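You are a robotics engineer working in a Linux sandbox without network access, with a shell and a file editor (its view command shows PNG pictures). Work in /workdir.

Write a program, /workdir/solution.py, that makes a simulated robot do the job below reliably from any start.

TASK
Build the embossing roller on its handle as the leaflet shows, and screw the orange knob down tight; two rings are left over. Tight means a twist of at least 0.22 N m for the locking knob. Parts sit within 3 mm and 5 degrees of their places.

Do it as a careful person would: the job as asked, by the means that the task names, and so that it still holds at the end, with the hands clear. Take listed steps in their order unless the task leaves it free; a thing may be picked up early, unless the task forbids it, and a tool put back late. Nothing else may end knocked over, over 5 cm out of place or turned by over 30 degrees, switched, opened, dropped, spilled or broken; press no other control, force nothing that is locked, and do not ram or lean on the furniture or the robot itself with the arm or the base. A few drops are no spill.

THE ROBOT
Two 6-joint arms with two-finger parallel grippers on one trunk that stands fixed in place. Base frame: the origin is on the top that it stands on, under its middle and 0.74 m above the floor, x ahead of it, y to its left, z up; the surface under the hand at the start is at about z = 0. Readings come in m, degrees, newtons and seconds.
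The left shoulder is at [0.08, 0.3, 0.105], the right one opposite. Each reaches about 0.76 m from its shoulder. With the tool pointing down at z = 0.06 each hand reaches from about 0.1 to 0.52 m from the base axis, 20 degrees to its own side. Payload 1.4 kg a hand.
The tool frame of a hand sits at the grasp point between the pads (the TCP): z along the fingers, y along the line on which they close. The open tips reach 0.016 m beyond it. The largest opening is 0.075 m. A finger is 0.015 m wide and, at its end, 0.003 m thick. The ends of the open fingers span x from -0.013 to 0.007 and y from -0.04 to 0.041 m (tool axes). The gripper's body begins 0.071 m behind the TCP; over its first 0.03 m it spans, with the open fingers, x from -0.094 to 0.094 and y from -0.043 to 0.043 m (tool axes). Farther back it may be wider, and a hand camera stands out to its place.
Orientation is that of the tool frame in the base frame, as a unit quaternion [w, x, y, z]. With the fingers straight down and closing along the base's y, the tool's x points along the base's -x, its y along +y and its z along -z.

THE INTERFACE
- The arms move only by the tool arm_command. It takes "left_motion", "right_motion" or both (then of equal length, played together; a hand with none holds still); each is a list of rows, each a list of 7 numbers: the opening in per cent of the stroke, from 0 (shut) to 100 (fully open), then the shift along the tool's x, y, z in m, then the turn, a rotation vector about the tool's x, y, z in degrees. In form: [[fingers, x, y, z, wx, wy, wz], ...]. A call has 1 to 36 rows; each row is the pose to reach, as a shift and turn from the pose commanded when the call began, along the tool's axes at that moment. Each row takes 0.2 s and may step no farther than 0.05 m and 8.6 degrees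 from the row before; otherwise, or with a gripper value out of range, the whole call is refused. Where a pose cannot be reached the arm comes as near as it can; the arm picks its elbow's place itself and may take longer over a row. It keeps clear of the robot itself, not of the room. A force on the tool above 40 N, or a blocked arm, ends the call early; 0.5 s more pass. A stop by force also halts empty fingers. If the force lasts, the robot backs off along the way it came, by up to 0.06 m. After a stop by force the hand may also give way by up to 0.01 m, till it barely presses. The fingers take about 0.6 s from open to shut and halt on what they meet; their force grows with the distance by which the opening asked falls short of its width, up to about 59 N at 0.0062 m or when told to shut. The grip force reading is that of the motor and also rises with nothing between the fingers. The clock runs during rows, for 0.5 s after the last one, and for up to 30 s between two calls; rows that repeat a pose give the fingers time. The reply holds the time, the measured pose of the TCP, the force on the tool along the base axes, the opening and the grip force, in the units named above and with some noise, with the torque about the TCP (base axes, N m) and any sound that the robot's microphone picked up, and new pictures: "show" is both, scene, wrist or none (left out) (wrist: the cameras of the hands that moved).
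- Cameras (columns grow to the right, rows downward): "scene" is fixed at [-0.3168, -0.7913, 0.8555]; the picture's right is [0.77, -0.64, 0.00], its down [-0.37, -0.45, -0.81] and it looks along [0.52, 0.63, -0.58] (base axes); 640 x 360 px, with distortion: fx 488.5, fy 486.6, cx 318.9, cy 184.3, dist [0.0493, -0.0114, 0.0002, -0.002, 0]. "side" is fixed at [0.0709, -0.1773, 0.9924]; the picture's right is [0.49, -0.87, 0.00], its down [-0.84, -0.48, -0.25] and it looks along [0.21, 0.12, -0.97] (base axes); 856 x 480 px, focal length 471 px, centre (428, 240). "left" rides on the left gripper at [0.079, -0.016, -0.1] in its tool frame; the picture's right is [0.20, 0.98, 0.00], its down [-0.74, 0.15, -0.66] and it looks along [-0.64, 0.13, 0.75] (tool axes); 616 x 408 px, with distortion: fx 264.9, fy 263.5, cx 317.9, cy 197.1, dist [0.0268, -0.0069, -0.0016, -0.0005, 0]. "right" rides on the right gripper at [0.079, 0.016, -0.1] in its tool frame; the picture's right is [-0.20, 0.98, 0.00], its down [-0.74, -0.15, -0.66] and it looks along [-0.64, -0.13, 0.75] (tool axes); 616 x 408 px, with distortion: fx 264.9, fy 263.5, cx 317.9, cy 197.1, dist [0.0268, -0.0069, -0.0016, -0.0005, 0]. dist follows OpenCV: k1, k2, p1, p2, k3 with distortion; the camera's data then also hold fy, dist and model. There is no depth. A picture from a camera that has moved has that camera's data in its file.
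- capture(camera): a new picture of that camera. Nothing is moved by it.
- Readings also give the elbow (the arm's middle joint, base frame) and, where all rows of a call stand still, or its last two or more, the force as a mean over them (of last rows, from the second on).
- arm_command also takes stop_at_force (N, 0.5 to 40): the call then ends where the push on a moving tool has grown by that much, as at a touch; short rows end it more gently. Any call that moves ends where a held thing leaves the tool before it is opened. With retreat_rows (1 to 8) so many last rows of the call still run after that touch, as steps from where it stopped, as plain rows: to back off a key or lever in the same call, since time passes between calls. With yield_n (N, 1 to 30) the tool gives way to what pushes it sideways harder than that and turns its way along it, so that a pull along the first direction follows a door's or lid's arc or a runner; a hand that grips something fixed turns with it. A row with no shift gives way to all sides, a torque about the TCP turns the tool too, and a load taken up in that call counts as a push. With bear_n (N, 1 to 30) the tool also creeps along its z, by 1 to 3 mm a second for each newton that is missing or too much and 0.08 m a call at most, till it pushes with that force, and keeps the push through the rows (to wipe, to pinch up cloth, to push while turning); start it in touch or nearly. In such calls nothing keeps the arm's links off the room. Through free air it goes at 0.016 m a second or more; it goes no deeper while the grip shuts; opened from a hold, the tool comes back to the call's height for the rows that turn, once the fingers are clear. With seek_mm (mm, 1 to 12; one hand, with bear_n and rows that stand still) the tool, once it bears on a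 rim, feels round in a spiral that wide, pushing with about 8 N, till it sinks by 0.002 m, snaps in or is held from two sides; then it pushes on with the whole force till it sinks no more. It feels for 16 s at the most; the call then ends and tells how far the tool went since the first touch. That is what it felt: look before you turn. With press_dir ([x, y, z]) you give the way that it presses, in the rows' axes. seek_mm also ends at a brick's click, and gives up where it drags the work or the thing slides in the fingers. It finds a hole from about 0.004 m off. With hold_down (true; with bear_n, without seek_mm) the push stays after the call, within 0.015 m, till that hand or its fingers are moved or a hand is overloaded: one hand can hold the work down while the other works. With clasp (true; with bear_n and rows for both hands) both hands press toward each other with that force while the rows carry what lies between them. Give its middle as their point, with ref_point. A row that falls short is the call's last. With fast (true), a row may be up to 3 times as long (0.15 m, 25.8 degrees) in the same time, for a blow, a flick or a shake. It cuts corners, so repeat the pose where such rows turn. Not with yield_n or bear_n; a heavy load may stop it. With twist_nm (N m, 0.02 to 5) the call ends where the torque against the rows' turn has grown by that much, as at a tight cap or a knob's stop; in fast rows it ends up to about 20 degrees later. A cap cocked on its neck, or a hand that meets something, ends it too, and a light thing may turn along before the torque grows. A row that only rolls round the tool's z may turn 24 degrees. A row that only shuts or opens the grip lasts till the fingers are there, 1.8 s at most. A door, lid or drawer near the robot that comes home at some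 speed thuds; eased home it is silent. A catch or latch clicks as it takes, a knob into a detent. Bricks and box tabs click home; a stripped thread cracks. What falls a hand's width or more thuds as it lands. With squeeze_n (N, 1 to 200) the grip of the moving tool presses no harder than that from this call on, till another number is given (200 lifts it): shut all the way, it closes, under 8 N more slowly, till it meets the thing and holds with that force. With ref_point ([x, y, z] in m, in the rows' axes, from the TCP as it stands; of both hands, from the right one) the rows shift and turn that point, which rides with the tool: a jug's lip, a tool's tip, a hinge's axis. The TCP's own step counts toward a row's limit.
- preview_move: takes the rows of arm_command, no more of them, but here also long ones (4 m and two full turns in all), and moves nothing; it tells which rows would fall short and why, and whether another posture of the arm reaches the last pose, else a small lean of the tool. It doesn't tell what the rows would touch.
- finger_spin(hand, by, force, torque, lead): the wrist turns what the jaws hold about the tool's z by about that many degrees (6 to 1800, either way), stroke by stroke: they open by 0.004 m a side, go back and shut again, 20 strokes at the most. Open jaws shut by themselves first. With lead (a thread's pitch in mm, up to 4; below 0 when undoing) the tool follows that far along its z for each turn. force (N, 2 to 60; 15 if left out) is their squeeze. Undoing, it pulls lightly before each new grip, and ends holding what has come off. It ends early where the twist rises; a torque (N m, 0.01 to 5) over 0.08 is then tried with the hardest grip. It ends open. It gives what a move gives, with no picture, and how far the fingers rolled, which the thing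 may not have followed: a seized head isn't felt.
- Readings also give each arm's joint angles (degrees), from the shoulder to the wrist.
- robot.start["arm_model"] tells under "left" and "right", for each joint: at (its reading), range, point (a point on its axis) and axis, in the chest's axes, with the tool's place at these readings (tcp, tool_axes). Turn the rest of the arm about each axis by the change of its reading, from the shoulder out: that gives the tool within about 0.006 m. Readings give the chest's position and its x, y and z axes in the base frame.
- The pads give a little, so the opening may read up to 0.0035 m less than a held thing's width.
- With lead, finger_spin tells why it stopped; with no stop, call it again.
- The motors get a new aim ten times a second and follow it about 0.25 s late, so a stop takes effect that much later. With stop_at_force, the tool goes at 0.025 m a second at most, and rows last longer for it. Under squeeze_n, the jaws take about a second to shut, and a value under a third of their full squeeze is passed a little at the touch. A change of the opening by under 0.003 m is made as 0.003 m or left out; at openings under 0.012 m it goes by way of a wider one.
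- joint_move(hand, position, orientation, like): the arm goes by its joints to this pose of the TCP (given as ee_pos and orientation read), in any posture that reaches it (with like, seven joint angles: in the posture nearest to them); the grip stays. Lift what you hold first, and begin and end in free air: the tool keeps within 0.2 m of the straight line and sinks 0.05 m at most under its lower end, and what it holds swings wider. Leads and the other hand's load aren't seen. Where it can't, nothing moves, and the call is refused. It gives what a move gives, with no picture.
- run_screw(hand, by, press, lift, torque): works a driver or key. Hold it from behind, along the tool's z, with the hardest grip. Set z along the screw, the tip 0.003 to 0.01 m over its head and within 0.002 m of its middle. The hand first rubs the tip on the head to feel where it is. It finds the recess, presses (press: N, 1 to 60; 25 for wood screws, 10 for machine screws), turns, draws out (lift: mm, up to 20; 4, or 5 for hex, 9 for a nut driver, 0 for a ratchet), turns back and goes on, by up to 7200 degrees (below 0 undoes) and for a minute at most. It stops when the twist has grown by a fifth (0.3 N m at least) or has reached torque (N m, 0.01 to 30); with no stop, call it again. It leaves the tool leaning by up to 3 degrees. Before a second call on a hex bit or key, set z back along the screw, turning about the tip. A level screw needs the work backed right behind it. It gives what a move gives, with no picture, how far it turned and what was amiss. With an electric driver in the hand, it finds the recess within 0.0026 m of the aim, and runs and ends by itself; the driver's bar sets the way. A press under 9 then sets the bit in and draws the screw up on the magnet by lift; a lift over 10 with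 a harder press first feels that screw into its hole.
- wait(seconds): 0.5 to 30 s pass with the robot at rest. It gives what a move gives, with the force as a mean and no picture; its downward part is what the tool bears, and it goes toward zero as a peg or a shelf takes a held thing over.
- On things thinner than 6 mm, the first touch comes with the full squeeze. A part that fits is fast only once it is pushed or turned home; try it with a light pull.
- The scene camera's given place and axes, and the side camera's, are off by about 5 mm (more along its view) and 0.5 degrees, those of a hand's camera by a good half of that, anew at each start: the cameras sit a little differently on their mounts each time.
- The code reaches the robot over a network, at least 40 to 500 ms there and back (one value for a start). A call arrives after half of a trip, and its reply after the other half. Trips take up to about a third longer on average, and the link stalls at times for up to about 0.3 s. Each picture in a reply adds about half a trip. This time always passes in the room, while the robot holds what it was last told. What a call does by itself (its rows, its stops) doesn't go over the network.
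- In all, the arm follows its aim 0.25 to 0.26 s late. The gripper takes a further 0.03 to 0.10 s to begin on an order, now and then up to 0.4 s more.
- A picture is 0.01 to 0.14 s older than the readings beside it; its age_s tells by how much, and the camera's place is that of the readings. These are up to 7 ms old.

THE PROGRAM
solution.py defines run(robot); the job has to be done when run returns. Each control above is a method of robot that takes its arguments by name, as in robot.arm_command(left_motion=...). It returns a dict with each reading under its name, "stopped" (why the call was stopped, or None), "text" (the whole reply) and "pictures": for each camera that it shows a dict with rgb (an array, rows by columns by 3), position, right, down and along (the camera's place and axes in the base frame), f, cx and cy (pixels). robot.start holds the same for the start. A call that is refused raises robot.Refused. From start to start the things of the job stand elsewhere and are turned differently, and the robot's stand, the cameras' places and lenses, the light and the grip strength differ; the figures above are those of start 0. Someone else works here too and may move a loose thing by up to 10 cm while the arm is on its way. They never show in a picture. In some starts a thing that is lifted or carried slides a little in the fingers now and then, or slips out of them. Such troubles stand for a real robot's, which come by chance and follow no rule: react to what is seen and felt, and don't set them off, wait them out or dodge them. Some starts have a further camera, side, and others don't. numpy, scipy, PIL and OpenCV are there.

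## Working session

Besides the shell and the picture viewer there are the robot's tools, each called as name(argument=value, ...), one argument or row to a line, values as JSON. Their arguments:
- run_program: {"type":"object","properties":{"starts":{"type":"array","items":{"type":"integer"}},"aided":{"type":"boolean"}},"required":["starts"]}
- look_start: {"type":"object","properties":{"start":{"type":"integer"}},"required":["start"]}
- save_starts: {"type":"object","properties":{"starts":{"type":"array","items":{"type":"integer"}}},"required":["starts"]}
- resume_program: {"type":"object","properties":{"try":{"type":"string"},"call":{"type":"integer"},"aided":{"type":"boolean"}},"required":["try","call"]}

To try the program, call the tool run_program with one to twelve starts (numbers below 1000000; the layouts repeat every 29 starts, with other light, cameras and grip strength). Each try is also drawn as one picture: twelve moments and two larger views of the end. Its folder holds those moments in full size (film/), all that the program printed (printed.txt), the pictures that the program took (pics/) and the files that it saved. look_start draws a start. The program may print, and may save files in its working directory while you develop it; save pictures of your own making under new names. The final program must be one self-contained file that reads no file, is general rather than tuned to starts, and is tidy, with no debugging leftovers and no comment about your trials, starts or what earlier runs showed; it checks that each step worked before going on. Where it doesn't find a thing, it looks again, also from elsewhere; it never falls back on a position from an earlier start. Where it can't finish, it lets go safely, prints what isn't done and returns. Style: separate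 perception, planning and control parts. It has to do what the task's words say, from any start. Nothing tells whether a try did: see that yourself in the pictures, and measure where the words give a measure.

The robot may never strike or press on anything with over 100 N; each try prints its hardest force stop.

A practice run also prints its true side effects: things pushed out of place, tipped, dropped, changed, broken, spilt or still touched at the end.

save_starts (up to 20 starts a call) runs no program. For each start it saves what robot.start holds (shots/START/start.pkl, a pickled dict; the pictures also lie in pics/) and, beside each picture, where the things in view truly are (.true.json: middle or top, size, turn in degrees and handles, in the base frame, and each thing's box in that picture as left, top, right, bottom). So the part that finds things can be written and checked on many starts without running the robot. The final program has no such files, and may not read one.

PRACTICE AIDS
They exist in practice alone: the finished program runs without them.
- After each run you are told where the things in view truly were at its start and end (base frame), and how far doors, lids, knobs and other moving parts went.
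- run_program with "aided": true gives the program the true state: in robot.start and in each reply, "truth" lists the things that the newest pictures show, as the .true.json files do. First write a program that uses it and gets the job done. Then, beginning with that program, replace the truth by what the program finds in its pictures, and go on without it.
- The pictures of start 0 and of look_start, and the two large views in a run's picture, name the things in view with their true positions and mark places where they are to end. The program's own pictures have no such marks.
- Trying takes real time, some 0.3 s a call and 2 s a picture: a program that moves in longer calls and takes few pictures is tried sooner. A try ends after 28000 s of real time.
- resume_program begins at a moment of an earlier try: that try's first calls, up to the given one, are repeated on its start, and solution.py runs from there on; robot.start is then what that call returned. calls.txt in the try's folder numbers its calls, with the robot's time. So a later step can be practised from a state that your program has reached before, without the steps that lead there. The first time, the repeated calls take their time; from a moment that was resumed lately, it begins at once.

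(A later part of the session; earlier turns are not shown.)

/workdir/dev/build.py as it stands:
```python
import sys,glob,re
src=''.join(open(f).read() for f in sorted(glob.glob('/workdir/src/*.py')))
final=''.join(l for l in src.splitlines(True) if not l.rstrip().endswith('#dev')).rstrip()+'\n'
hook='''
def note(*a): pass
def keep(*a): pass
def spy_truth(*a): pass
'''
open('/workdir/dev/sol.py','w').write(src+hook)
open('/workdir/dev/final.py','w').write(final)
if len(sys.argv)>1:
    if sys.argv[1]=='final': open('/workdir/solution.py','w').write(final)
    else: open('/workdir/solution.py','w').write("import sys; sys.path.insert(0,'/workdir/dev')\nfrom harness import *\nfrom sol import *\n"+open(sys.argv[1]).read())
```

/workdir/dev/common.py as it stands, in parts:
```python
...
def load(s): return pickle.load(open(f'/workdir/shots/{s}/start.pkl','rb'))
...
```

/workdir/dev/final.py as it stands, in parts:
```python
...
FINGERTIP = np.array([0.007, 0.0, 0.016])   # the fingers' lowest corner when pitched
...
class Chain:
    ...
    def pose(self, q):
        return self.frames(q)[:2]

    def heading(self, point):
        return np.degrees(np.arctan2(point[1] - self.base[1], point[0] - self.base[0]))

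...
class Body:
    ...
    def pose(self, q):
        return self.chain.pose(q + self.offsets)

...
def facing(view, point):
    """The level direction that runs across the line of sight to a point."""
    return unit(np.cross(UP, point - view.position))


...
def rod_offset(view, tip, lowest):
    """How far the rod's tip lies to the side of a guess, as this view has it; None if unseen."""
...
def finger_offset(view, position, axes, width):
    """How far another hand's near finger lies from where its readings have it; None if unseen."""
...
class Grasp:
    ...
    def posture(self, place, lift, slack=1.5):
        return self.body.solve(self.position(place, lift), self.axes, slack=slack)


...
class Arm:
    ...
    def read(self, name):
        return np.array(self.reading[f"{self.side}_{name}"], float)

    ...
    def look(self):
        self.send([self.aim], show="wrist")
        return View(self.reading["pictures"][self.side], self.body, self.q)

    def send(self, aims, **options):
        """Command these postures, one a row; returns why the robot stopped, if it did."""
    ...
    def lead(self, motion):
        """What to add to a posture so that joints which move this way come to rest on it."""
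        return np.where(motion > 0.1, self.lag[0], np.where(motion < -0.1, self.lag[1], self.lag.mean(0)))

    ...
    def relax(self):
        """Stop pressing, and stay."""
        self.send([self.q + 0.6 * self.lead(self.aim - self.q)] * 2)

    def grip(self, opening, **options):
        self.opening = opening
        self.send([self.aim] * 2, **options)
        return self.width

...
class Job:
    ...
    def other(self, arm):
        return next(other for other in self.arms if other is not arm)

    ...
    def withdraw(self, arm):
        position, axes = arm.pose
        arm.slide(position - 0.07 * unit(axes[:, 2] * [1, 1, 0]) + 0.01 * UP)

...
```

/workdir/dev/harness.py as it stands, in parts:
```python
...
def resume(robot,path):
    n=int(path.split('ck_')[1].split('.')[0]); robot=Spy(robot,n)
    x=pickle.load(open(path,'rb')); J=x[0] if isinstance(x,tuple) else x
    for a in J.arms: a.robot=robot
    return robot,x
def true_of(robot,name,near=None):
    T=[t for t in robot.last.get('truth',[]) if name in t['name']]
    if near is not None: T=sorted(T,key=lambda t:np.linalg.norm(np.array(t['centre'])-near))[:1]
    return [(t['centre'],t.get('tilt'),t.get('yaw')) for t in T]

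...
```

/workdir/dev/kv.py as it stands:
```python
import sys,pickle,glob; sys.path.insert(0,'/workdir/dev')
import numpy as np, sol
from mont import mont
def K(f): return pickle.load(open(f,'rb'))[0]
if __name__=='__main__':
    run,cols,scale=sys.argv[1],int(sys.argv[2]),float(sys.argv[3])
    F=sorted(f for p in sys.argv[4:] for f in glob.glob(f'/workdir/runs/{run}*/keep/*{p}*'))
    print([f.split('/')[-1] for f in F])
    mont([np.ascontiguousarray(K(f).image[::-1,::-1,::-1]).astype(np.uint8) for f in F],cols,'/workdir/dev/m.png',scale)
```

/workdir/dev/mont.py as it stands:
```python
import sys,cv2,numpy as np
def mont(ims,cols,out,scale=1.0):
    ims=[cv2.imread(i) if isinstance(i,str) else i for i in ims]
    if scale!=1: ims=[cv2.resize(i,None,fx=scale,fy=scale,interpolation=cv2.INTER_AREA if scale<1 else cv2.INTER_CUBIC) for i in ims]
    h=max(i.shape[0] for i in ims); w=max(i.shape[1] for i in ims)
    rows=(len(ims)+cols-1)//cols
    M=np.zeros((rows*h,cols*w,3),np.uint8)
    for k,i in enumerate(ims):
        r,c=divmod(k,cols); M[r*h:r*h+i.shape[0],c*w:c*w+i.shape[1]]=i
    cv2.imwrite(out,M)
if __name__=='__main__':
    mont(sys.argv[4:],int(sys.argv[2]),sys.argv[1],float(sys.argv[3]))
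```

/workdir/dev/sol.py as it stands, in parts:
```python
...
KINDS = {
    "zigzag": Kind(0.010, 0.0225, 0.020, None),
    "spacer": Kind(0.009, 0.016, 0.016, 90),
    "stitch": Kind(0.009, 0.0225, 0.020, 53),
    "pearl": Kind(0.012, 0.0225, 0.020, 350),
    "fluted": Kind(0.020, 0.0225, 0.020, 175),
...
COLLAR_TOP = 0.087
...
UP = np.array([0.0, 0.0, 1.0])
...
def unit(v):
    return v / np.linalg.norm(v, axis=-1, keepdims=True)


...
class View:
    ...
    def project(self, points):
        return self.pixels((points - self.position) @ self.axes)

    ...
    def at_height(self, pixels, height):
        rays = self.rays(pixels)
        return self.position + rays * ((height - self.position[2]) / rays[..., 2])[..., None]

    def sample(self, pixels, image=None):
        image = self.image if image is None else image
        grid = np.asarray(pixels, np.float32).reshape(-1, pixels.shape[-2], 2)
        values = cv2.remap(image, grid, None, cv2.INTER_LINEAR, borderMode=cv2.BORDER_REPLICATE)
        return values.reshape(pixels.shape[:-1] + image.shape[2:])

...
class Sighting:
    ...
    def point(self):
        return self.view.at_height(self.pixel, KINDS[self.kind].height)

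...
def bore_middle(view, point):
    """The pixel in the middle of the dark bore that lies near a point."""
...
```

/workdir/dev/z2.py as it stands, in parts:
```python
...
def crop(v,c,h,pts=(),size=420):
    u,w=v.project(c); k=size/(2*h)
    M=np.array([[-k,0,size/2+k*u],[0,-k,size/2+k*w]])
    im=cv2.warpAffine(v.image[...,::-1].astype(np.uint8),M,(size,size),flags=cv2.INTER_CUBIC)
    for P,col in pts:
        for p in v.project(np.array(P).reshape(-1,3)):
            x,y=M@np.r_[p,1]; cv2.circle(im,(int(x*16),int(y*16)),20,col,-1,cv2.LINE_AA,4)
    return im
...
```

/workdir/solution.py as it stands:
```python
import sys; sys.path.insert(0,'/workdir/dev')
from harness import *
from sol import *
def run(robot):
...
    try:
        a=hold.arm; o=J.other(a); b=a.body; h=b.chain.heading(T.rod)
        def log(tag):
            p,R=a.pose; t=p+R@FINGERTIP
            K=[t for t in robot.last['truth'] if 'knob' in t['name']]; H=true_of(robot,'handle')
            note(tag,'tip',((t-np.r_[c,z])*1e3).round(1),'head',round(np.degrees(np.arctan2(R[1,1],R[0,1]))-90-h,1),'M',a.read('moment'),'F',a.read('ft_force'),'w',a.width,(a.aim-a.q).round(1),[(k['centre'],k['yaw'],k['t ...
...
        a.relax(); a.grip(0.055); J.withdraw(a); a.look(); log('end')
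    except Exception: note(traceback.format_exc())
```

resume_program(
  try="017_start1",
  call=489,
  aided=true,
)

```text
start 1: the program ran to its end; ended at 1214 s after 69 calls; force stops 0; side effects: none; picture: runs/018_start1/film.png
truly, at the start (base frame, m): zigzag ring middle [0.272, -0.101, 0.005], turned 4.0 degrees; spacer ring middle [0.36, 0.178, 0.005], turned 115.0 degrees; stitch ring middle [0.321, -0.197, 0.005], turned -91.0 degrees; pearl ring middle [0.416, 0.284, 0.006], turned 146.0 degrees; fluted ring middle [0.448, 0.067, 0.01], turned -131.0 degrees; pearl ring middle [0.204, 0.001, 0.006], turned -33.0 degrees; stitch ring middle [0.297, 0.037, 0.005], turned -51.0 degrees; spacer ring middle [0.478, -0.048, 0.005], turned -11.0 degrees; zigzag ring middle [0.2, 0.145, 0.005], turned -8.0 degrees; locking knob middle [0.356, -0.351, 0.012], turned -74.0 degrees; l-letter tile middle [0.404, 0.396, 0.011], turned -97.0 degrees; rope ring middle [0.445, -0.224, 0.006], turned 63.0 degrees; rope ring middle [0.449, 0.197, 0.006], turned 100.0 degrees; y-letter tile middle [0.338, 0.396, 0.011], turned 179.0 degrees; y-letter tile middle [0.464, 0.393, 0.011], turned 98.0 degrees; i-letter tile middle [0.4, 0.448, 0.011], turned 178.0 degrees
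truly, at the end (base frame, m): zigzag ring middle [0.385, -0.01, 0.092], turned 5.0 degrees; spacer ring middle [0.385, -0.01, 0.101], turned 100.0 degrees; stitch ring middle [0.385, -0.01, 0.163], turned -67.0 degrees; pearl ring middle [0.385, -0.01, 0.121], turned 109.0 degrees; fluted ring middle [0.385, -0.01, 0.137], turned -179.0 degrees; pearl ring middle [0.385, -0.01, 0.153], turned -50.0 degrees; stitch ring middle [0.385, -0.01, 0.11], turned -49.0 degrees; spacer ring middle [0.385, -0.01, 0.172], turned 1.0 degrees; zigzag ring middle [0.385, -0.01, 0.182], turned -39.0 degrees; locking knob middle [0.385, -0.01, 0.199], turned -39.0 degrees; roller handle middle [0.385, -0.01, 0.103], turned -90.0 degrees; y-letter tile middle [0.338, 0.396, 0.011], turned 179.0 degrees; h-letter tile middle [0.272, 0.392, 0.011], turned -89.0 degrees; l-letter tile middle [0.404, 0.396, 0.011], turned -97.0 degrees; b-letter tile middle [0.338, 0.45, 0.011], turned -97.0 degrees; v-letter tile middle [0.277, 0.45, 0.011], turned 93.0 degrees
```

```bash
cd /workdir && cut -c1-250 runs/018_start1/dev.txt | grep -v CHECK; ls runs/018_start1
```

```text
[493 t1000] turn tip [-1.9  2.5 -0.7] head -39.6 M 0.09 F [-2.9 -3.2 -0.6] w 0.0351 [ 0.4  1.4 -1.2  1.1  1.4  0.8] [([0.384, -0.012, 0.203], -19.0, 1)] [([0.384, -0.011, 0.103], 1, -91.0)]
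[497 t1014] turn tip [-1.7  2.9 -0.5] head -39.4 M 0.06 F [-3.  -2.8  0.5] w 0.0347 [ 0.3  1.6 -1.5  1.5  1.4  1. ] [([0.384, -0.011, 0.203], -97.0, 1)] [([0.384, -0.011, 0.103], 1, -91.0)]
[501 t1028] turn tip [-1.8  2.8 -0.5] head -39.5 M 0.05 F [-2.  -2.7  0.4] w 0.0347 [ 0.3  1.5 -1.2  1.2  1.2  0.8] [([0.384, -0.011, 0.203], -176.0, 1)] [([0.384, -0.011, 0.103], 1, -91.0)]
[505 t1043] turn tip [-1.8  2.4 -0.9] head -39.6 M 0.1 F [-1.4 -3.8 -0.3] w 0.0351 [ 0.3  1.4 -1.2  1.1  1.2  0.8] [([0.384, -0.012, 0.202], 106.0, 1)] [([0.385, -0.011, 0.103], 1, -91.0)]
[509 t1056] turn tip [-1.9  2.  -0.4] head -39.4 M 0.09 F [-2.7 -3.2  0.8] w 0.0347 [ 0.3  1.9 -1.9  1.6  1.2  1. ] [([0.384, -0.012, 0.202], 27.0, 1)] [([0.384, -0.011, 0.103], 1, -91.0)]
[513 t1071] turn tip [-1.8  2.8 -1.1] head -39.6 M 0.07 F [-2.2 -1.6 -0.3] w 0.0347 [ 0.3  1.3 -1.1  1.   1.3  0.7] [([0.384, -0.011, 0.202], -52.0, 1)] [([0.384, -0.011, 0.103], 1, -91.0)]
[517 t1085] turn tip [-1.2  1.7 -0.7] head -39.4 M 0.06 F [-2.3 -3.1  1.1] w 0.0347 [ 0.5  1.7 -1.6  1.4  1.4  1.1] [([0.383, -0.013, 0.201], -130.0, 1)] [([0.384, -0.011, 0.103], 1, -91.0)]
[521 t1099] turn tip [-1.5  1.9 -0.8] head -39.5 M 0.05 F [-2.4 -3.4  0. ] w 0.0347 [ 0.4  1.7 -1.8  1.6  1.2  1. ] [([0.383, -0.013, 0.201], 151.0, 1)] [([0.384, -0.011, 0.103], 1, -91.0)]
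[525 t1112] turn tip [-1.2  2.2 -0.7] head -39.5 M 0.06 F [-2.4 -3.  -0.6] w 0.0347 [ 0.4  1.7 -1.7  1.6  1.2  0.9] [([0.384, -0.012, 0.201], 71.0, 1)] [([0.384, -0.011, 0.103], 1, -91.0)]
[529 t1127] turn tip [-1.2  3.  -1.5] head -39.9 M 0.08 F [-2.  -3.4  0.2] w 0.0347 [ 0.3  1.3 -1.2  1.2  1.1  0.5] [([0.384, -0.011, 0.2], -8.0, 0)] [([0.385, -0.011, 0.103], 0, -91.0)]
[533 t1142] turn tip [-1.5  3.5 -1.8] head -39.8 M 0.07 F [-2.1 -3.2  0.4] w 0.0351 [ 0.3  1.  -0.7  0.8  1.3  0.5] [([0.384, -0.011, 0.2], -86.0, 0)] [([0.385, -0.01, 0.103], 0, -91.0)]
[537 t1155] turn tip [-0.7  2.5 -1.2] head -39.7 M 0.03 F [-2.2 -3.5 -0.1] w 0.0347 [ 0.4  1.1 -0.9  1.   1.2  0.8] [([0.384, -0.012, 0.2], -165.0, 1)] [([0.385, -0.011, 0.103], 1, -91.0)]
[541 t1169] turn tip [-1.1  2.7 -1.3] head -39.6 M 0.06 F [-3.2 -3.5 -0.3] w 0.0347 [ 0.4  1.5 -1.6  1.6  1.3  0.8] [([0.384, -0.011, 0.199], 116.0, 1)] [([0.384, -0.011, 0.103], 1, -91.0)]
[545 t1183] turn tip [-1.6  2.8 -1.1] head -39.7 M 0.09 F [-2.5 -3.  -0.4] w 0.0347 [ 0.3  1.5 -1.5  1.4  1.2  0.7] [([0.384, -0.011, 0.199], 37.0, 1)] [([0.384, -0.011, 0.103], 1, -91.0)]
[549 t1196] turn tip [-0.   3.7 -0.7] head -38.4 M 0.26 F [-2.6 -3.4  0.1] w 0.0347 [ 0.2  1.5 -1.4  1.9  1.1  2.1] [([0.385, -0.01, 0.199], -40.0, 0)] [([0.385, -0.01, 0.103], 0, -92.0)]
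[553 t1206]    reply: arm_command stopped in row 4 (right hand): the torque grew by the amount asked; the commanded pose is now the measured one ['stopped in row 4 (right hand): the torque grew by the amount asked; the commanded pose is now the measu
[553 t1206] turn tip [-1.4 -0.3 -0.8] head 40 M 0.14 F [-0.8 -0.5 -0.8] w 0.0351 [0. 0. 0. 0. 0. 0.] [([0.38, -0.01, 0.199], -39.0, 2)] [([0.383, -0.01, 0.103], 2, -90.0)]
[554 t1207] end tip [-1.5 -0.3 -0.8] head 40 M 0.06 F [-0.5 -0.2 -0.7] w 0.0351 [ 0. -0.  0. -0.  0. -0.] [([0.38, -0.01, 0.199], -39.0, 2)] [([0.383, -0.01, 0.103], 2, -90.0)]
[557 t1213] slide right err [-0.7097  0.8675 -2.8746] F [2.8 1.3 2.1]
[558 t1214] end tip [-11.2 -69.1   6.2] head 40.3 M -0.05 F [2.8 2.3 2.2] w 0.055 [-0.6 -1.4  1.1  0.4 -1.2 -0.5] [([0.385, -0.01, 0.199], -39.0, 0)] [([0.385, -0.01, 0.103], 0, -90.0)]
calls.txt
ck_492.pkl
ck_496.pkl
ck_500.pkl
ck_504.pkl
ck_508.pkl
ck_512.pkl
ck_516.pkl
ck_520.pkl
ck_524.pkl
ck_528.pkl
ck_532.pkl
ck_536.pkl
ck_540.pkl
ck_544.pkl
ck_548.pkl
ck_552.pkl
ck_554.pkl
dev.txt
film
film.png
keep
pics
printed.txt
solution.py
```

```bash
cd /workdir/dev && cat > e9.py <<'E'
def run(robot):
    robot,(J,hold,c,z,lo,hi)=resume(robot,'/workdir/runs/018_start1/ck_552.pkl'); note=robot.note; keep=robot.keep; T=J.table
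    try:
        a=hold.arm; o=J.other(a); b=a.body; h=b.chain.heading(T.rod)
        def log(tag):
            p,R=a.pose; t=p+R@FINGERTIP
            K=[t for t in robot.last['truth'] if 'knob' in t['name']]; H=true_of(robot,'handle')
            note(tag,'tip',((t-np.r_[c,z])*1e3).round(1),'head',round(np.degrees(np.arctan2(R[1,1],R[0,1]))-90-h,1),'M',a.read('moment'),'F',a.read('ft_force'),'w',a.width,(a.aim-a.q).round(1),[(k['centre'],k['yaw'],k['tilt']) for k in K],H)
        a.grip(0,squeeze_n=200)
        for s in list(range(39,28,-1))+list(range(28,0,-2)):
            q=Grasp(b,h+s,hold.pitch,0).posture(c,z-0.002,1); q2=Grasp(b,h+s-1,hold.pitch,0).posture(c,z-0.002,1)
            a.send([q+a.lead((q2-q)*20)]*3,show='wrist'); log(s)
        a.relax(); a.grip(0.055); J.withdraw(a); a.look(); log('end')
    except Exception: note(traceback.format_exc())
E
python3 build.py e9.py
```

```text
(no output)
```

resume_program(
  try="018_start1",
  call=552,
  aided=true,
)

```text
start 1: the program ran to its end; ended at 1249 s after 30 calls; force stops 0; side effects: none; picture: runs/019_start1/film.png
truly, at the start (base frame, m): zigzag ring middle [0.272, -0.101, 0.005], turned 4.0 degrees; spacer ring middle [0.36, 0.178, 0.005], turned 115.0 degrees; stitch ring middle [0.321, -0.197, 0.005], turned -91.0 degrees; pearl ring middle [0.416, 0.284, 0.006], turned 146.0 degrees; fluted ring middle [0.448, 0.067, 0.01], turned -131.0 degrees; pearl ring middle [0.204, 0.001, 0.006], turned -33.0 degrees; stitch ring middle [0.297, 0.037, 0.005], turned -51.0 degrees; spacer ring middle [0.478, -0.048, 0.005], turned -11.0 degrees; zigzag ring middle [0.2, 0.145, 0.005], turned -8.0 degrees; locking knob middle [0.356, -0.351, 0.012], turned -74.0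 degrees; l-letter tile middle [0.404, 0.396, 0.011], turned -97.0 degrees; rope ring middle [0.445, -0.224, 0.006], turned 63.0 degrees; rope ring middle [0.449, 0.197, 0.006], turned 100.0 degrees; y-letter tile middle [0.338, 0.396, 0.011], turned 179.0 degrees; y-letter tile middle [0.464, 0.393, 0.011], turned 98.0 degrees; i-letter tile middle [0.4, 0.448, 0.011], turned 178.0 degrees
truly, at the end (base frame, m): zigzag ring middle [0.385, -0.01, 0.092], turned 4.0 degrees; spacer ring middle [0.385, -0.01, 0.101], turned 99.0 degrees; stitch ring middle [0.385, -0.01, 0.163], turned -69.0 degrees; pearl ring middle [0.385, -0.01, 0.121], turned 108.0 degrees; fluted ring middle [0.385, -0.01, 0.137], turned 179.0 degrees; pearl ring middle [0.385, -0.01, 0.153], turned -52.0 degrees; stitch ring middle [0.385, -0.01, 0.11], turned -51.0 degrees; spacer ring middle [0.385, -0.01, 0.172], turned -2.0 degrees; zigzag ring middle [0.385, -0.01, 0.182], turned -42.0 degrees; locking knob middle [0.385, -0.01, 0.198], turned -63.0 degrees; roller handle middle [0.385, -0.01, 0.103], turned -91.0 degrees; y-letter tile middle [0.338, 0.396, 0.011], turned 179.0 degrees; h-letter tile middle [0.272, 0.392, 0.011], turned -89.0 degrees; l-letter tile middle [0.404, 0.396, 0.011], turned -97.0 degrees; b-letter tile middle [0.338, 0.45, 0.011], turned -97.0 degrees; v-letter tile middle [0.277, 0.45, 0.011], turned 93.0 degrees
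```

```bash
cd /workdir && cut -c1-250 runs/019_start1/dev.txt | grep -v CHECK
```

```text
[554 t1207] 39 tip [-1.7 -0.  -1.1] head 40 M [-0.07  0.32  0.25] F [3.  2.1 4.3] w 0.0347 [ 0.2 -0.2  0.  -0.3  1.   1.4] [([0.38, -0.01, 0.199], -39.0, 2)] [([0.383, -0.01, 0.103], 2, -90.0)]
[555 t1209] 38 tip [-1.5  0.1 -1.1] head 39 M [-0.06  0.17  0.3 ] F [3.7 1.8 4.8] w 0.0347 [ 0.3 -0.2  0.1 -0.3  1.1  1.5] [([0.38, -0.009, 0.199], -40.0, 2)] [([0.383, -0.01, 0.103], 2, -90.0)]
[556 t1210] 37 tip [-1.1  0.1 -0.9] head 38.1 M [-0.03  0.21  0.31] F [4.  2.  4.2] w 0.0347 [ 0.4 -0.5  0.6 -0.6  1.3  1.6] [([0.381, -0.009, 0.199], -40.0, 1)] [([0.383, -0.01, 0.103], 1, -90.0)]
[557 t1212] 36 tip [-0.8  0.2 -0.9] head 37.4 M [-0.01  0.22  0.35] F [3.9 0.5 4. ] w 0.0347 [ 0.4 -0.8  1.  -0.9  1.4  1.9] [([0.381, -0.009, 0.199], -41.0, 1)] [([0.383, -0.01, 0.103], 1, -90.0)]
[558 t1213] 35 tip [-0.3  0.4 -1.2] head 36.3 M [0.02 0.24 0.37] F [3.8 1.5 4.6] w 0.0347 [ 0.5 -1.1  1.5 -1.2  1.5  1.8] [([0.382, -0.009, 0.199], -42.0, 1)] [([0.383, -0.01, 0.103], 1, -91.0)]
[559 t1214] 34 tip [-0.4  0.4 -1.3] head 35.3 M [0.01 0.25 0.36] F [4.2 0.9 2.2] w 0.0347 [ 0.5 -0.4  0.3 -0.3  1.7  1.9] [([0.381, -0.009, 0.199], -43.0, 1)] [([0.383, -0.01, 0.103], 1, -91.0)]
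[560 t1216] 33 tip [-0.5  0.5 -1.4] head 34.4 M [0.02 0.32 0.35] F [3.8 1.5 5. ] w 0.0347 [ 0.5 -0.4  0.2 -0.2  1.6  1.9] [([0.381, -0.009, 0.199], -44.0, 1)] [([0.383, -0.009, 0.103], 1, -91.0)]
[561 t1217] 32 tip [-0.3  0.7 -1.3] head 33.4 M [-0.02  0.26  0.37] F [4.1 1.6 3.1] w 0.0347 [ 0.6 -0.4  0.2 -0.2  1.8  1.9] [([0.382, -0.009, 0.199], -45.0, 1)] [([0.383, -0.009, 0.103], 1, -91.0)]
[562 t1219] 31 tip [-0.3  1.1 -1.3] head 32.4 M [0.02 0.33 0.4 ] F [4.5 0.2 5. ] w 0.0347 [ 0.5 -0.4  0.2 -0.   1.7  1.9] [([0.381, -0.009, 0.199], -46.0, 1)] [([0.383, -0.009, 0.103], 1, -91.0)]
[563 t1220] 30 tip [-0.1  1.3 -0.9] head 31.6 M [0.04 0.27 0.39] F [4.  1.5 4.3] w 0.0347 [ 0.6 -0.4  0.3 -0.1  1.9  2.1] [([0.382, -0.009, 0.199], -47.0, 1)] [([0.384, -0.009, 0.103], 1, -91.0)]
[564 t1222] 29 tip [-0.2  1.8 -0.8] head 30.9 M [0.06 0.28 0.42] F [2.9 0.6 3.1] w 0.0347 [ 0.5 -0.6  0.7 -0.3  1.9  2.3] [([0.382, -0.008, 0.199], -47.0, 1)] [([0.384, -0.009, 0.103], 1, -91.0)]
[565 t1223] 28 tip [-0.   1.8 -0.8] head 30 M [0.04 0.3  0.46] F [4.5 1.6 4.1] w 0.0347 [ 0.5 -0.4  0.2  0.1  2.   2.4] [([0.382, -0.008, 0.199], -48.0, 1)] [([0.384, -0.009, 0.103], 1, -91.0)]
[566 t1225] 26 tip [ 0.1  2.1 -1. ] head 28.3 M [0.09 0.25 0.5 ] F [3.4 1.  2.8] w 0.0347 [ 0.6 -0.8  0.9 -0.5  2.2  2.7] [([0.382, -0.008, 0.199], -50.0, 1)] [([0.384, -0.009, 0.103], 1, -91.0)]
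[567 t1226] 24 tip [ 0.  2. -1.] head 26.6 M [0.05 0.25 0.55] F [4.7 0.8 4.8] w 0.0347 [ 0.6 -0.7  0.7 -0.3  2.4  3. ] [([0.382, -0.008, 0.199], -52.0, 1)] [([0.384, -0.009, 0.103], 1, -91.0)]
[568 t1227] 22 tip [-0.2  2.1 -1. ] head 24.8 M [0.12 0.25 0.57] F [4.  0.3 2.6] w 0.0347 [ 0.6 -0.5  0.3 -0.   2.3  3.1] [([0.382, -0.008, 0.199], -53.0, 1)] [([0.384, -0.009, 0.103], 1, -91.0)]
[569 t1229] 20 tip [-0.2  2.3 -0.9] head 23 M [0.08 0.32 0.66] F [4.3 0.1 4.4] w 0.0347 [ 0.5 -0.7  0.7 -0.3  2.4  3.3] [([0.382, -0.008, 0.199], -55.0, 1)] [([0.384, -0.009, 0.103], 1, -91.0)]
[570 t1230] 18 tip [-0.4  2.4 -1. ] head 21.1 M [0.1  0.27 0.67] F [4.2 0.9 3.6] w 0.0347 [ 0.5 -0.4  0.2  0.1  2.4  3.4] [([0.382, -0.008, 0.199], -57.0, 1)] [([0.384, -0.009, 0.103], 1, -91.0)]
[571 t1232] 16 tip [-0.1  2.3 -0.8] head 19.4 M [0.11 0.18 0.64] F [ 2.4 -0.5  2.8] w 0.0347 [ 0.4 -0.6  0.7 -0.2  2.2  3.7] [([0.383, -0.008, 0.199], -58.0, 1)] [([0.384, -0.009, 0.103], 1, -91.0)]
[572 t1233] 14 tip [ 0.3  2.1 -0.7] head 17.6 M [0.11 0.22 0.73] F [3.7 0.4 4. ] w 0.0343 [ 0.4 -0.7  0.7 -0.2  2.2  4. ] [([0.383, -0.008, 0.199], -59.0, 1)] [([0.384, -0.009, 0.103], 1, -91.0)]
[573 t1235] 12 tip [ 0.6  1.8 -0.8] head 15.5 M [0.09 0.21 0.72] F [3.8 1.9 3.7] w 0.0343 [ 0.5 -0.5  0.4  0.1  2.2  4. ] [([0.383, -0.009, 0.199], -59.0, 1)] [([0.384, -0.009, 0.103], 1, -91.0)]
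[574 t1236] 10 tip [ 1.   1.8 -0.9] head 13.6 M [0.12 0.21 0.74] F [4.2 1.3 2.8] w 0.0343 [ 0.5 -0.4  0.2  0.3  2.1  4.1] [([0.384, -0.009, 0.199], -60.0, 0)] [([0.384, -0.01, 0.103], 0, -92.0)]
[575 t1238] 8 tip [ 1.2  1.6 -1. ] head 11.9 M [0.06 0.19 0.81] F [4.3 0.5 3.4] w 0.0343 [ 0.6 -0.4  0.2  0.3  2.3  4.4] [([0.384, -0.01, 0.199], -61.0, 0)] [([0.385, -0.01, 0.103], 0, -92.0)]
[576 t1239] 6 tip [ 1.3  1.5 -1. ] head 10.2 M [0.04 0.18 0.82] F [4.  1.8 4.3] w 0.0347 [ 0.5 -0.4  0.2  0.3  2.3  4.7] [([0.384, -0.01, 0.199], -62.0, 0)] [([0.385, -0.01, 0.103], 0, -92.0)]
[577 t1240] 4 tip [ 1.5  1.7 -1.1] head 8.2 M [-0.01  0.16  0.73] F [4.5 1.4 1.6] w 0.0347 [ 0.5 -0.5  0.3  0.3  2.2  4.7] [([0.384, -0.01, 0.199], -63.0, 0)] [([0.385, -0.01, 0.103], 0, -92.0)]
[578 t1242] 2 tip [ 1.5  2.2 -0.8] head 6.5 M [0.01 0.14 0.83] F [4.5 0.6 2.2] w 0.0347 [ 0.4 -0.5  0.4  0.4  2.1  5. ] [([0.384, -0.01, 0.199], -63.0, 0)] [([0.385, -0.01, 0.103], 0, -92.0)]
[581 t1248] slide right err [-1.534  -1.396  -2.0921] F [2.1 2.5 1.3]
[582 t1249] end tip [-46.  -51.9   6.8] head 6.8 M [-0.01 -0.04 -0.08] F [1.  1.8 2.2] w 0.0546 [-0.2 -0.7  0.3  0.7 -0.7 -0.4] [([0.385, -0.01, 0.198], -63.0, 0)] [([0.385, -0.01, 0.103], 0, -91.0)]
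```

```bash
cd /workdir && grep -h "reply" runs/01[24]_*/dev.txt | cut -c1-420 | head -20; for d in runs/012_start0 runs/014*; do echo $d; grep -E "NOT SEATED|slid high|pick" $d/dev.txt | awk '/pick/{n++; k=$4} /slid high/{if($5>1.5)print "  pick",n,k,$0} /NOT SEATED/{print "  pick",n,k,$0}'; done; sed -n '/^\[31[0-9]/,/^\[342/p' runs/014_start2/dev.txt | grep -v -E "sink|move|slide" | cut -c1-200
```

```text
[497 t808]    reply: arm_command None ['right hand out of reach, approached as far as the arm can: row 23 (row 23: the arm would meet the other arm; short by 0.022 m and 0.0 degrees)']
[499 t810]    reply: arm_command None ['right hand out of reach, approached as far as the arm can: row 1 (row 1: the arm would meet the other arm; short by 0.036 m and 7.0 degrees)']
[501 t815]    reply: arm_command None ['right hand out of reach, approached as far as the arm can: row 19 (row 19: the arm would meet the other arm; short by 0.01 m and 2.0 degrees)']
[514 t903]    reply: arm_command None ['right hand out of reach, approached as far as the arm can: row 22 (row 22: the arm would meet the other arm; short by 0.008 m and 2.0 degrees)']
[53 t107]    reply: arm_command stopped in row 9 (right hand): the held thing left the tool; the commanded pose is now the measured one ['heard: thud', 'stopped in row 9 (right hand): the held thing left the tool; the commanded pose is now the measured one']
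runs/012_start0
  pick 5 fluted [260 t489] NOT SEATED slid
runs/014_start1
runs/014_start12
  pick 6 fluted [264 t443] slid high 4.343 0.0448
  pick 6 fluted [264 t443] NOT SEATED slid
runs/014_start2
  pick 8 pearl [341 t588] NOT SEATED slid
  pick 11 spacer [468 t811] slid high 2.732 0.032
  pick 11 spacer [468 t811] NOT SEATED slid
runs/014_start8
  pick 1 zigzag [54 t108] NOT SEATED lost
  pick 2 zigzag [69 t136] slid high 5.651 0.0452
  pick 2 zigzag [69 t136] NOT SEATED slid
[313 t547] slid 1.099 width 0.0446
[313 t547] rod_offset 0.5167888 -0.005093
[313 t547] rod_offset 0.849343 0.0007601
[313 t547] finger_offset 0.68881524 0.003822 -0.003598
[313 t547] shift [-4.4283 -8.4263  2.4728] true ([([0.327, 0.041, 0.212], 2, -39.0)], [([0.335, 0.04, 0.103], 0, -90.0)])
[316 t552] slid 1.138 width 0.0446
[316 t552] rod_offset 0.4735271 -0.00449
[316 t552] rod_offset 0.8531537 0.0002629
[316 t552] finger_offset 0.71449554 0.003456 -0.003356
[316 t552] shift [-0.5682 -1.3646  0.2705] true ([([0.323, 0.034, 0.214], 2, -40.0)], [([0.335, 0.04, 0.103], 0, -90.0)])
[319 t557] slid 1.314 width 0.0446
[319 t557] rod_offset 0.4434778 -0.004231
[319 t557] rod_offset 0.8358949 0.0005969
[319 t557] finger_offset 0.6709862 0.003656 -0.003854
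[319 t557] shift [0.3673 1.28   0.1311] true ([([0.322, 0.031, 0.214], 2, -39.0)], [([0.335, 0.04, 0.103], 0, -90.0)])
[322 t562] slid 1.063 width 0.0446
[322 t562] rod_offset 0.49038553 -0.004184
[322 t562] rod_offset 0.84445286 0.0005065
[322 t562] finger_offset 0.6624353 0.003685 -0.003862
[322 t562] shift [-0.7358  0.4884 -1.9786] true ([([0.323, 0.032, 0.216], 2, -39.0)], [([0.335, 0.04, 0.103], 0, -90.0)])
[326 t566] BLOCKED [0.3321 0.0334 0.2059]
[330 t573] slid 1.242 width 0.0446
[330 t573] rod_offset 0.47909883 -0.004035
[330 t573] rod_offset 0.83927274 0.0008363
[330 t573] finger_offset 0.7468185 0.003231 -0.003251
[330 t573] shift [-0.7309  0.6428 -0.6924] true ([([0.324, 0.032, 0.215], 2, -40.0)], [([0.335, 0.04, 0.103], 0, -90.0)])
[333 t578] slid 1.421 width 0.0446
[333 t578] rod_offset 0.5636895 -0.004306
[333 t578] rod_offset 0.83435744 0.0004092
[333 t578] finger_offset 0.7125611 0.003423 -0.003568
[333 t578] shift [ 1.4997  2.3426 -1.327 ] true ([([0.321, 0.03, 0.215], 2, -40.0)], [([0.335, 0.04, 0.103], 0, -90.0)])
[337 t582] BLOCKED [0.3304 0.0323 0.2058]
[341 t588] slid 1.861 width 0.0446
[341 t588] NOT SEATED slid
```

```bash
cd /workdir/dev && cat > z6.py <<'E'
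from z2 import *
def ownside(f):
    (own,side,top,w,tip,st),T=pickle.load(open(f,'rb')); kind=f.split('_')[-1][:-4]
    p,R=own.body.pose(own.q); c=p+R@top; out=[]
    for v in (own,side):
        r=rod_offset(v,tip,st+.003); a=facing(v,tip); pts=[([c],(255,0,255))]
        if r is not None: pts.append(([tip+r+s*a*.0046-UP*z for s in (-1,1) for z in (0,.007,.015)],(0,0,255)))
        if v is side:
            e=finger_offset(v,p,R,w); s=np.sign((v.position-p)@R[:,1])*(w/2+.002)
            if e is not None: pts.append(([p+e+R@[x,s,z] for x,z in [[-0.0255, -0.008], [-0.004, 0.016], [0.007, 0.016], [0.007, 0.003]]],(0,255,0)))
        out.append(crop(v,tip,90 if v is own else 60,pts))
    return out
if __name__=='__main__':
    F=sorted(glob.glob('/workdir/runs/'+sys.argv[1])); F=[F[int(i)] for i in sys.argv[2:]]; print(F)
    mont(sum((ownside(f) for f in F),[]),4,'m.png')
E
python3 z6.py '014_start2/keep/03[1-4]*own_pearl*' 0 -1
```

```text
['/workdir/runs/014_start2/keep/0313_own_pearl.pkl', '/workdir/runs/014_start2/keep/0341_own_pearl.pkl']
rod_offset 0.5167888 -0.005092559164099353
rod_offset 0.849343 0.0007600725273322146
finger_offset 0.68881524 0.003822397942067172 -0.0035982762415843147
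rod_offset 0.56355536 -0.004324223929515233
rod_offset 0.8541928 0.0005370198296739564
finger_offset 0.79570097 0.0035113837969054065 -0.003035025895259078
```

View /workdir/dev/m.png

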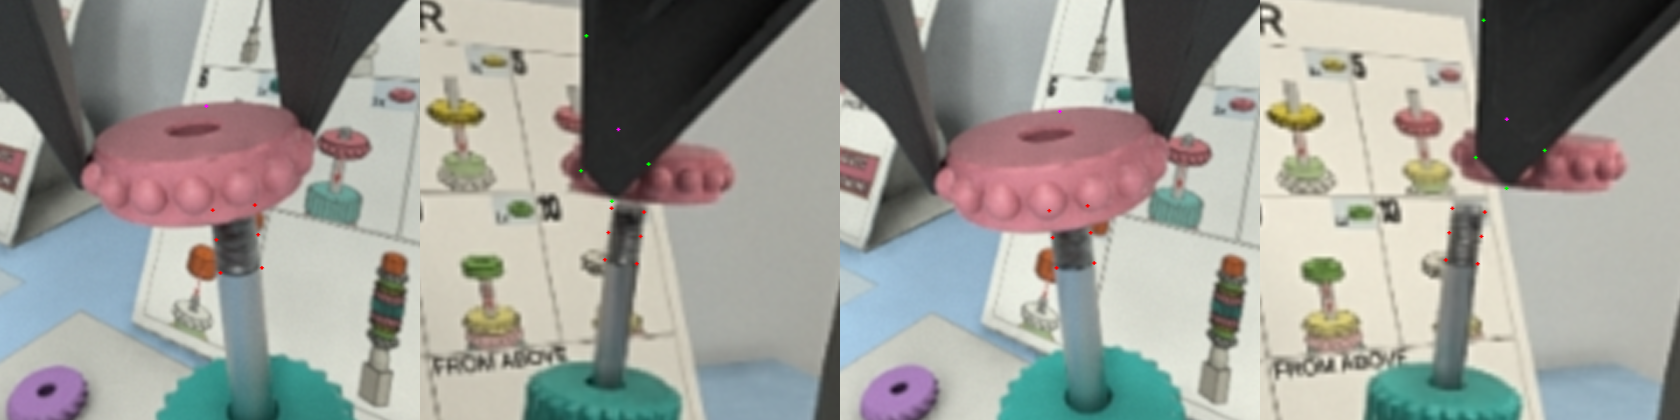

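```bash
cd /workdir/dev && cat > an2.py <<'E'
from kv import *
from sol import *
import collections
np.set_printoptions(linewidth=200,suppress=True,precision=2)
def conf(view,point):
    px=bore_middle(view,point); p=view.at_height(px,point[2])
    y,x=np.mgrid[-20:21,-20:21]*0.0005; r=np.hypot(x,y)
    patch=view.sample(view.project(p+np.stack([x,y,0*x],-1)))
    face=np.median(patch[(r>0.0085)&(r<0.01)],0); c=face.argmax()
    inner=np.median(patch[r<0.004][:,c]); band=patch[(r>0.0085)&(r<0.01)][:,c]
    return 1-inner/face[c], (np.percentile(band,10)-inner)/face[c], np.linalg.norm(np.cross(p-point,unit(point-view.position)))*1e3
rows=collections.defaultdict(list)
for f in sorted(glob.glob('/workdir/runs/01[24]*/keep/*_own_*')+glob.glob('/workdir/runs/01[24]*/keep/*_high_*')):
    x=K(f); kind=f.split('_')[-1][:-4]
    if kind=='knob': continue
    v,top=(x[0],x[2]) if 'own' in f else x
    p,R=v.body.pose(v.q); rows[(f.split('/')[3],kind)].append(conf(v,p+R@top))
for k,v in rows.items():
    v=np.array(v); print(k,len(v),'depth',np.sort(v[:,0])[[0,1,-1]],'margin',np.sort(v[:,1])[[0,1,-1]],'slid',np.sort(v[:,2])[[0,-2,-1]])
E
python3 an2.py
```

```text
('012_start0', 'zigzag') 9 depth [0.32 0.32 0.71] margin [0.27 0.28 0.63] slid [0.22 0.38 0.39]
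('012_start0', 'spacer') 8 depth [0.32 0.32 0.71] margin [0.2  0.21 0.61] slid [0.07 0.51 0.54]
('012_start0', 'stitch') 10 depth [0.34 0.35 0.67] margin [0.3  0.31 0.59] slid [0.16 0.76 0.76]
('012_start0', 'pearl') 9 depth [0.69 0.71 0.73] margin [0.63 0.64 0.67] slid [0.42 0.71 0.75]
('012_start0', 'fluted') 3 depth [-0.02  0.79  0.82] margin [-0.71  0.75  0.79] slid [0.08 0.09 7.42]
('014_start1', 'zigzag') 8 depth [0.35 0.35 0.39] margin [0.28 0.28 0.31] slid [0.08 1.09 1.1 ]
('014_start1', 'spacer') 6 depth [0.33 0.35 0.65] margin [0.2  0.23 0.54] slid [0.08 0.75 0.77]
('014_start1', 'stitch') 8 depth [0.33 0.33 0.6 ] margin [0.27 0.27 0.51] slid [0.03 0.49 0.55]
('014_start1', 'pearl') 6 depth [0.37 0.37 0.69] margin [0.28 0.29 0.62] slid [0.64 1.06 1.1 ]
('014_start1', 'fluted') 3 depth [0.8  0.81 0.81] margin [0.76 0.77 0.77] slid [0.31 0.33 0.36]
('014_start12', 'zigzag') 3 depth [0.42 0.43 0.43] margin [0.38 0.38 0.4 ] slid [0.41 0.42 0.51]
('014_start12', 'spacer') 6 depth [0.39 0.39 0.41] margin [0.27 0.29 0.32] slid [0.09 0.25 0.29]
('014_start12', 'stitch') 7 depth [0.37 0.39 0.43] margin [0.33 0.34 0.4 ] slid [0.41 0.81 0.84]
('014_start12', 'pearl') 9 depth [0.4  0.4  0.44] margin [0.36 0.37 0.41] slid [0.35 0.56 0.58]
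('014_start12', 'fluted') 4 depth [-0.02  0.46  0.48] margin [-0.46  0.42  0.44] slid [0.22 0.23 4.34]
('014_start2', 'zigzag') 3 depth [0.28 0.34 0.35] margin [0.25 0.3  0.32] slid [0.53 0.54 0.63]
('014_start2', 'spacer') 7 depth [0.27 0.28 0.64] margin [0.21 0.21 0.54] slid [0.43 0.87 2.73]
('014_start2', 'stitch') 6 depth [0.62 0.62 0.67] margin [0.52 0.54 0.62] slid [0.16 0.33 0.37]
('014_start2', 'pearl') 15 depth [0.   0.   0.68] margin [-0.17 -0.11  0.63] slid [0.14 1.42 1.86]
('014_start2', 'fluted') 3 depth [0.83 0.83 0.84] margin [0.79 0.79 0.8 ] slid [0.24 0.26 0.26]
('014_start8', 'zigzag') 12 depth [0.06 0.37 0.72] margin [-0.02 -0.    0.36] slid [0.13 1.19 5.65]
('014_start8', 'spacer') 11 depth [0.34 0.38 0.63] margin [0.18 0.22 0.51] slid [0.06 0.53 0.79]
('014_start8', 'stitch') 6 depth [0.36 0.38 0.61] margin [0.27 0.3  0.56] slid [0.11 0.62 0.63]
('014_start8', 'pearl') 6 depth [0.67 0.67 0.74] margin [0.6  0.6  0.66] slid [0.2  0.32 0.4 ]
('014_start8', 'fluted') 3 depth [0.44 0.44 0.45] margin [0.33 0.37 0.38] slid [0.42 0.5  0.51]
```

```bash
cd /workdir/dev && cat > z7.py <<'E'
from z2 import *
out=[]
for run in ('014_start8','014_start2'):
    J=pickle.load(open(sorted(glob.glob(f'/workdir/runs/{run}/ck_*'),key=lambda f:int(f.split('_')[-1][:-4]))[0],'rb')); z=COLLAR_TOP
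    for f in sorted(glob.glob(f'/workdir/runs/{run}/keep/*after*')):
        v=K(f); kind=f.split('_')[-1][:-4]; z+=KINDS[kind].height; c=np.r_[J.table.rod,z]
        a=np.linspace(0,6.28,20); out.append(crop(v,c,50,[(c+KINDS[kind].face*np.c_[np.cos(a),np.sin(a),0*a],(0,0,255))],250))
mont(out,6,'m.png')
E
python3 z7.py
```

```text
(no output)
```

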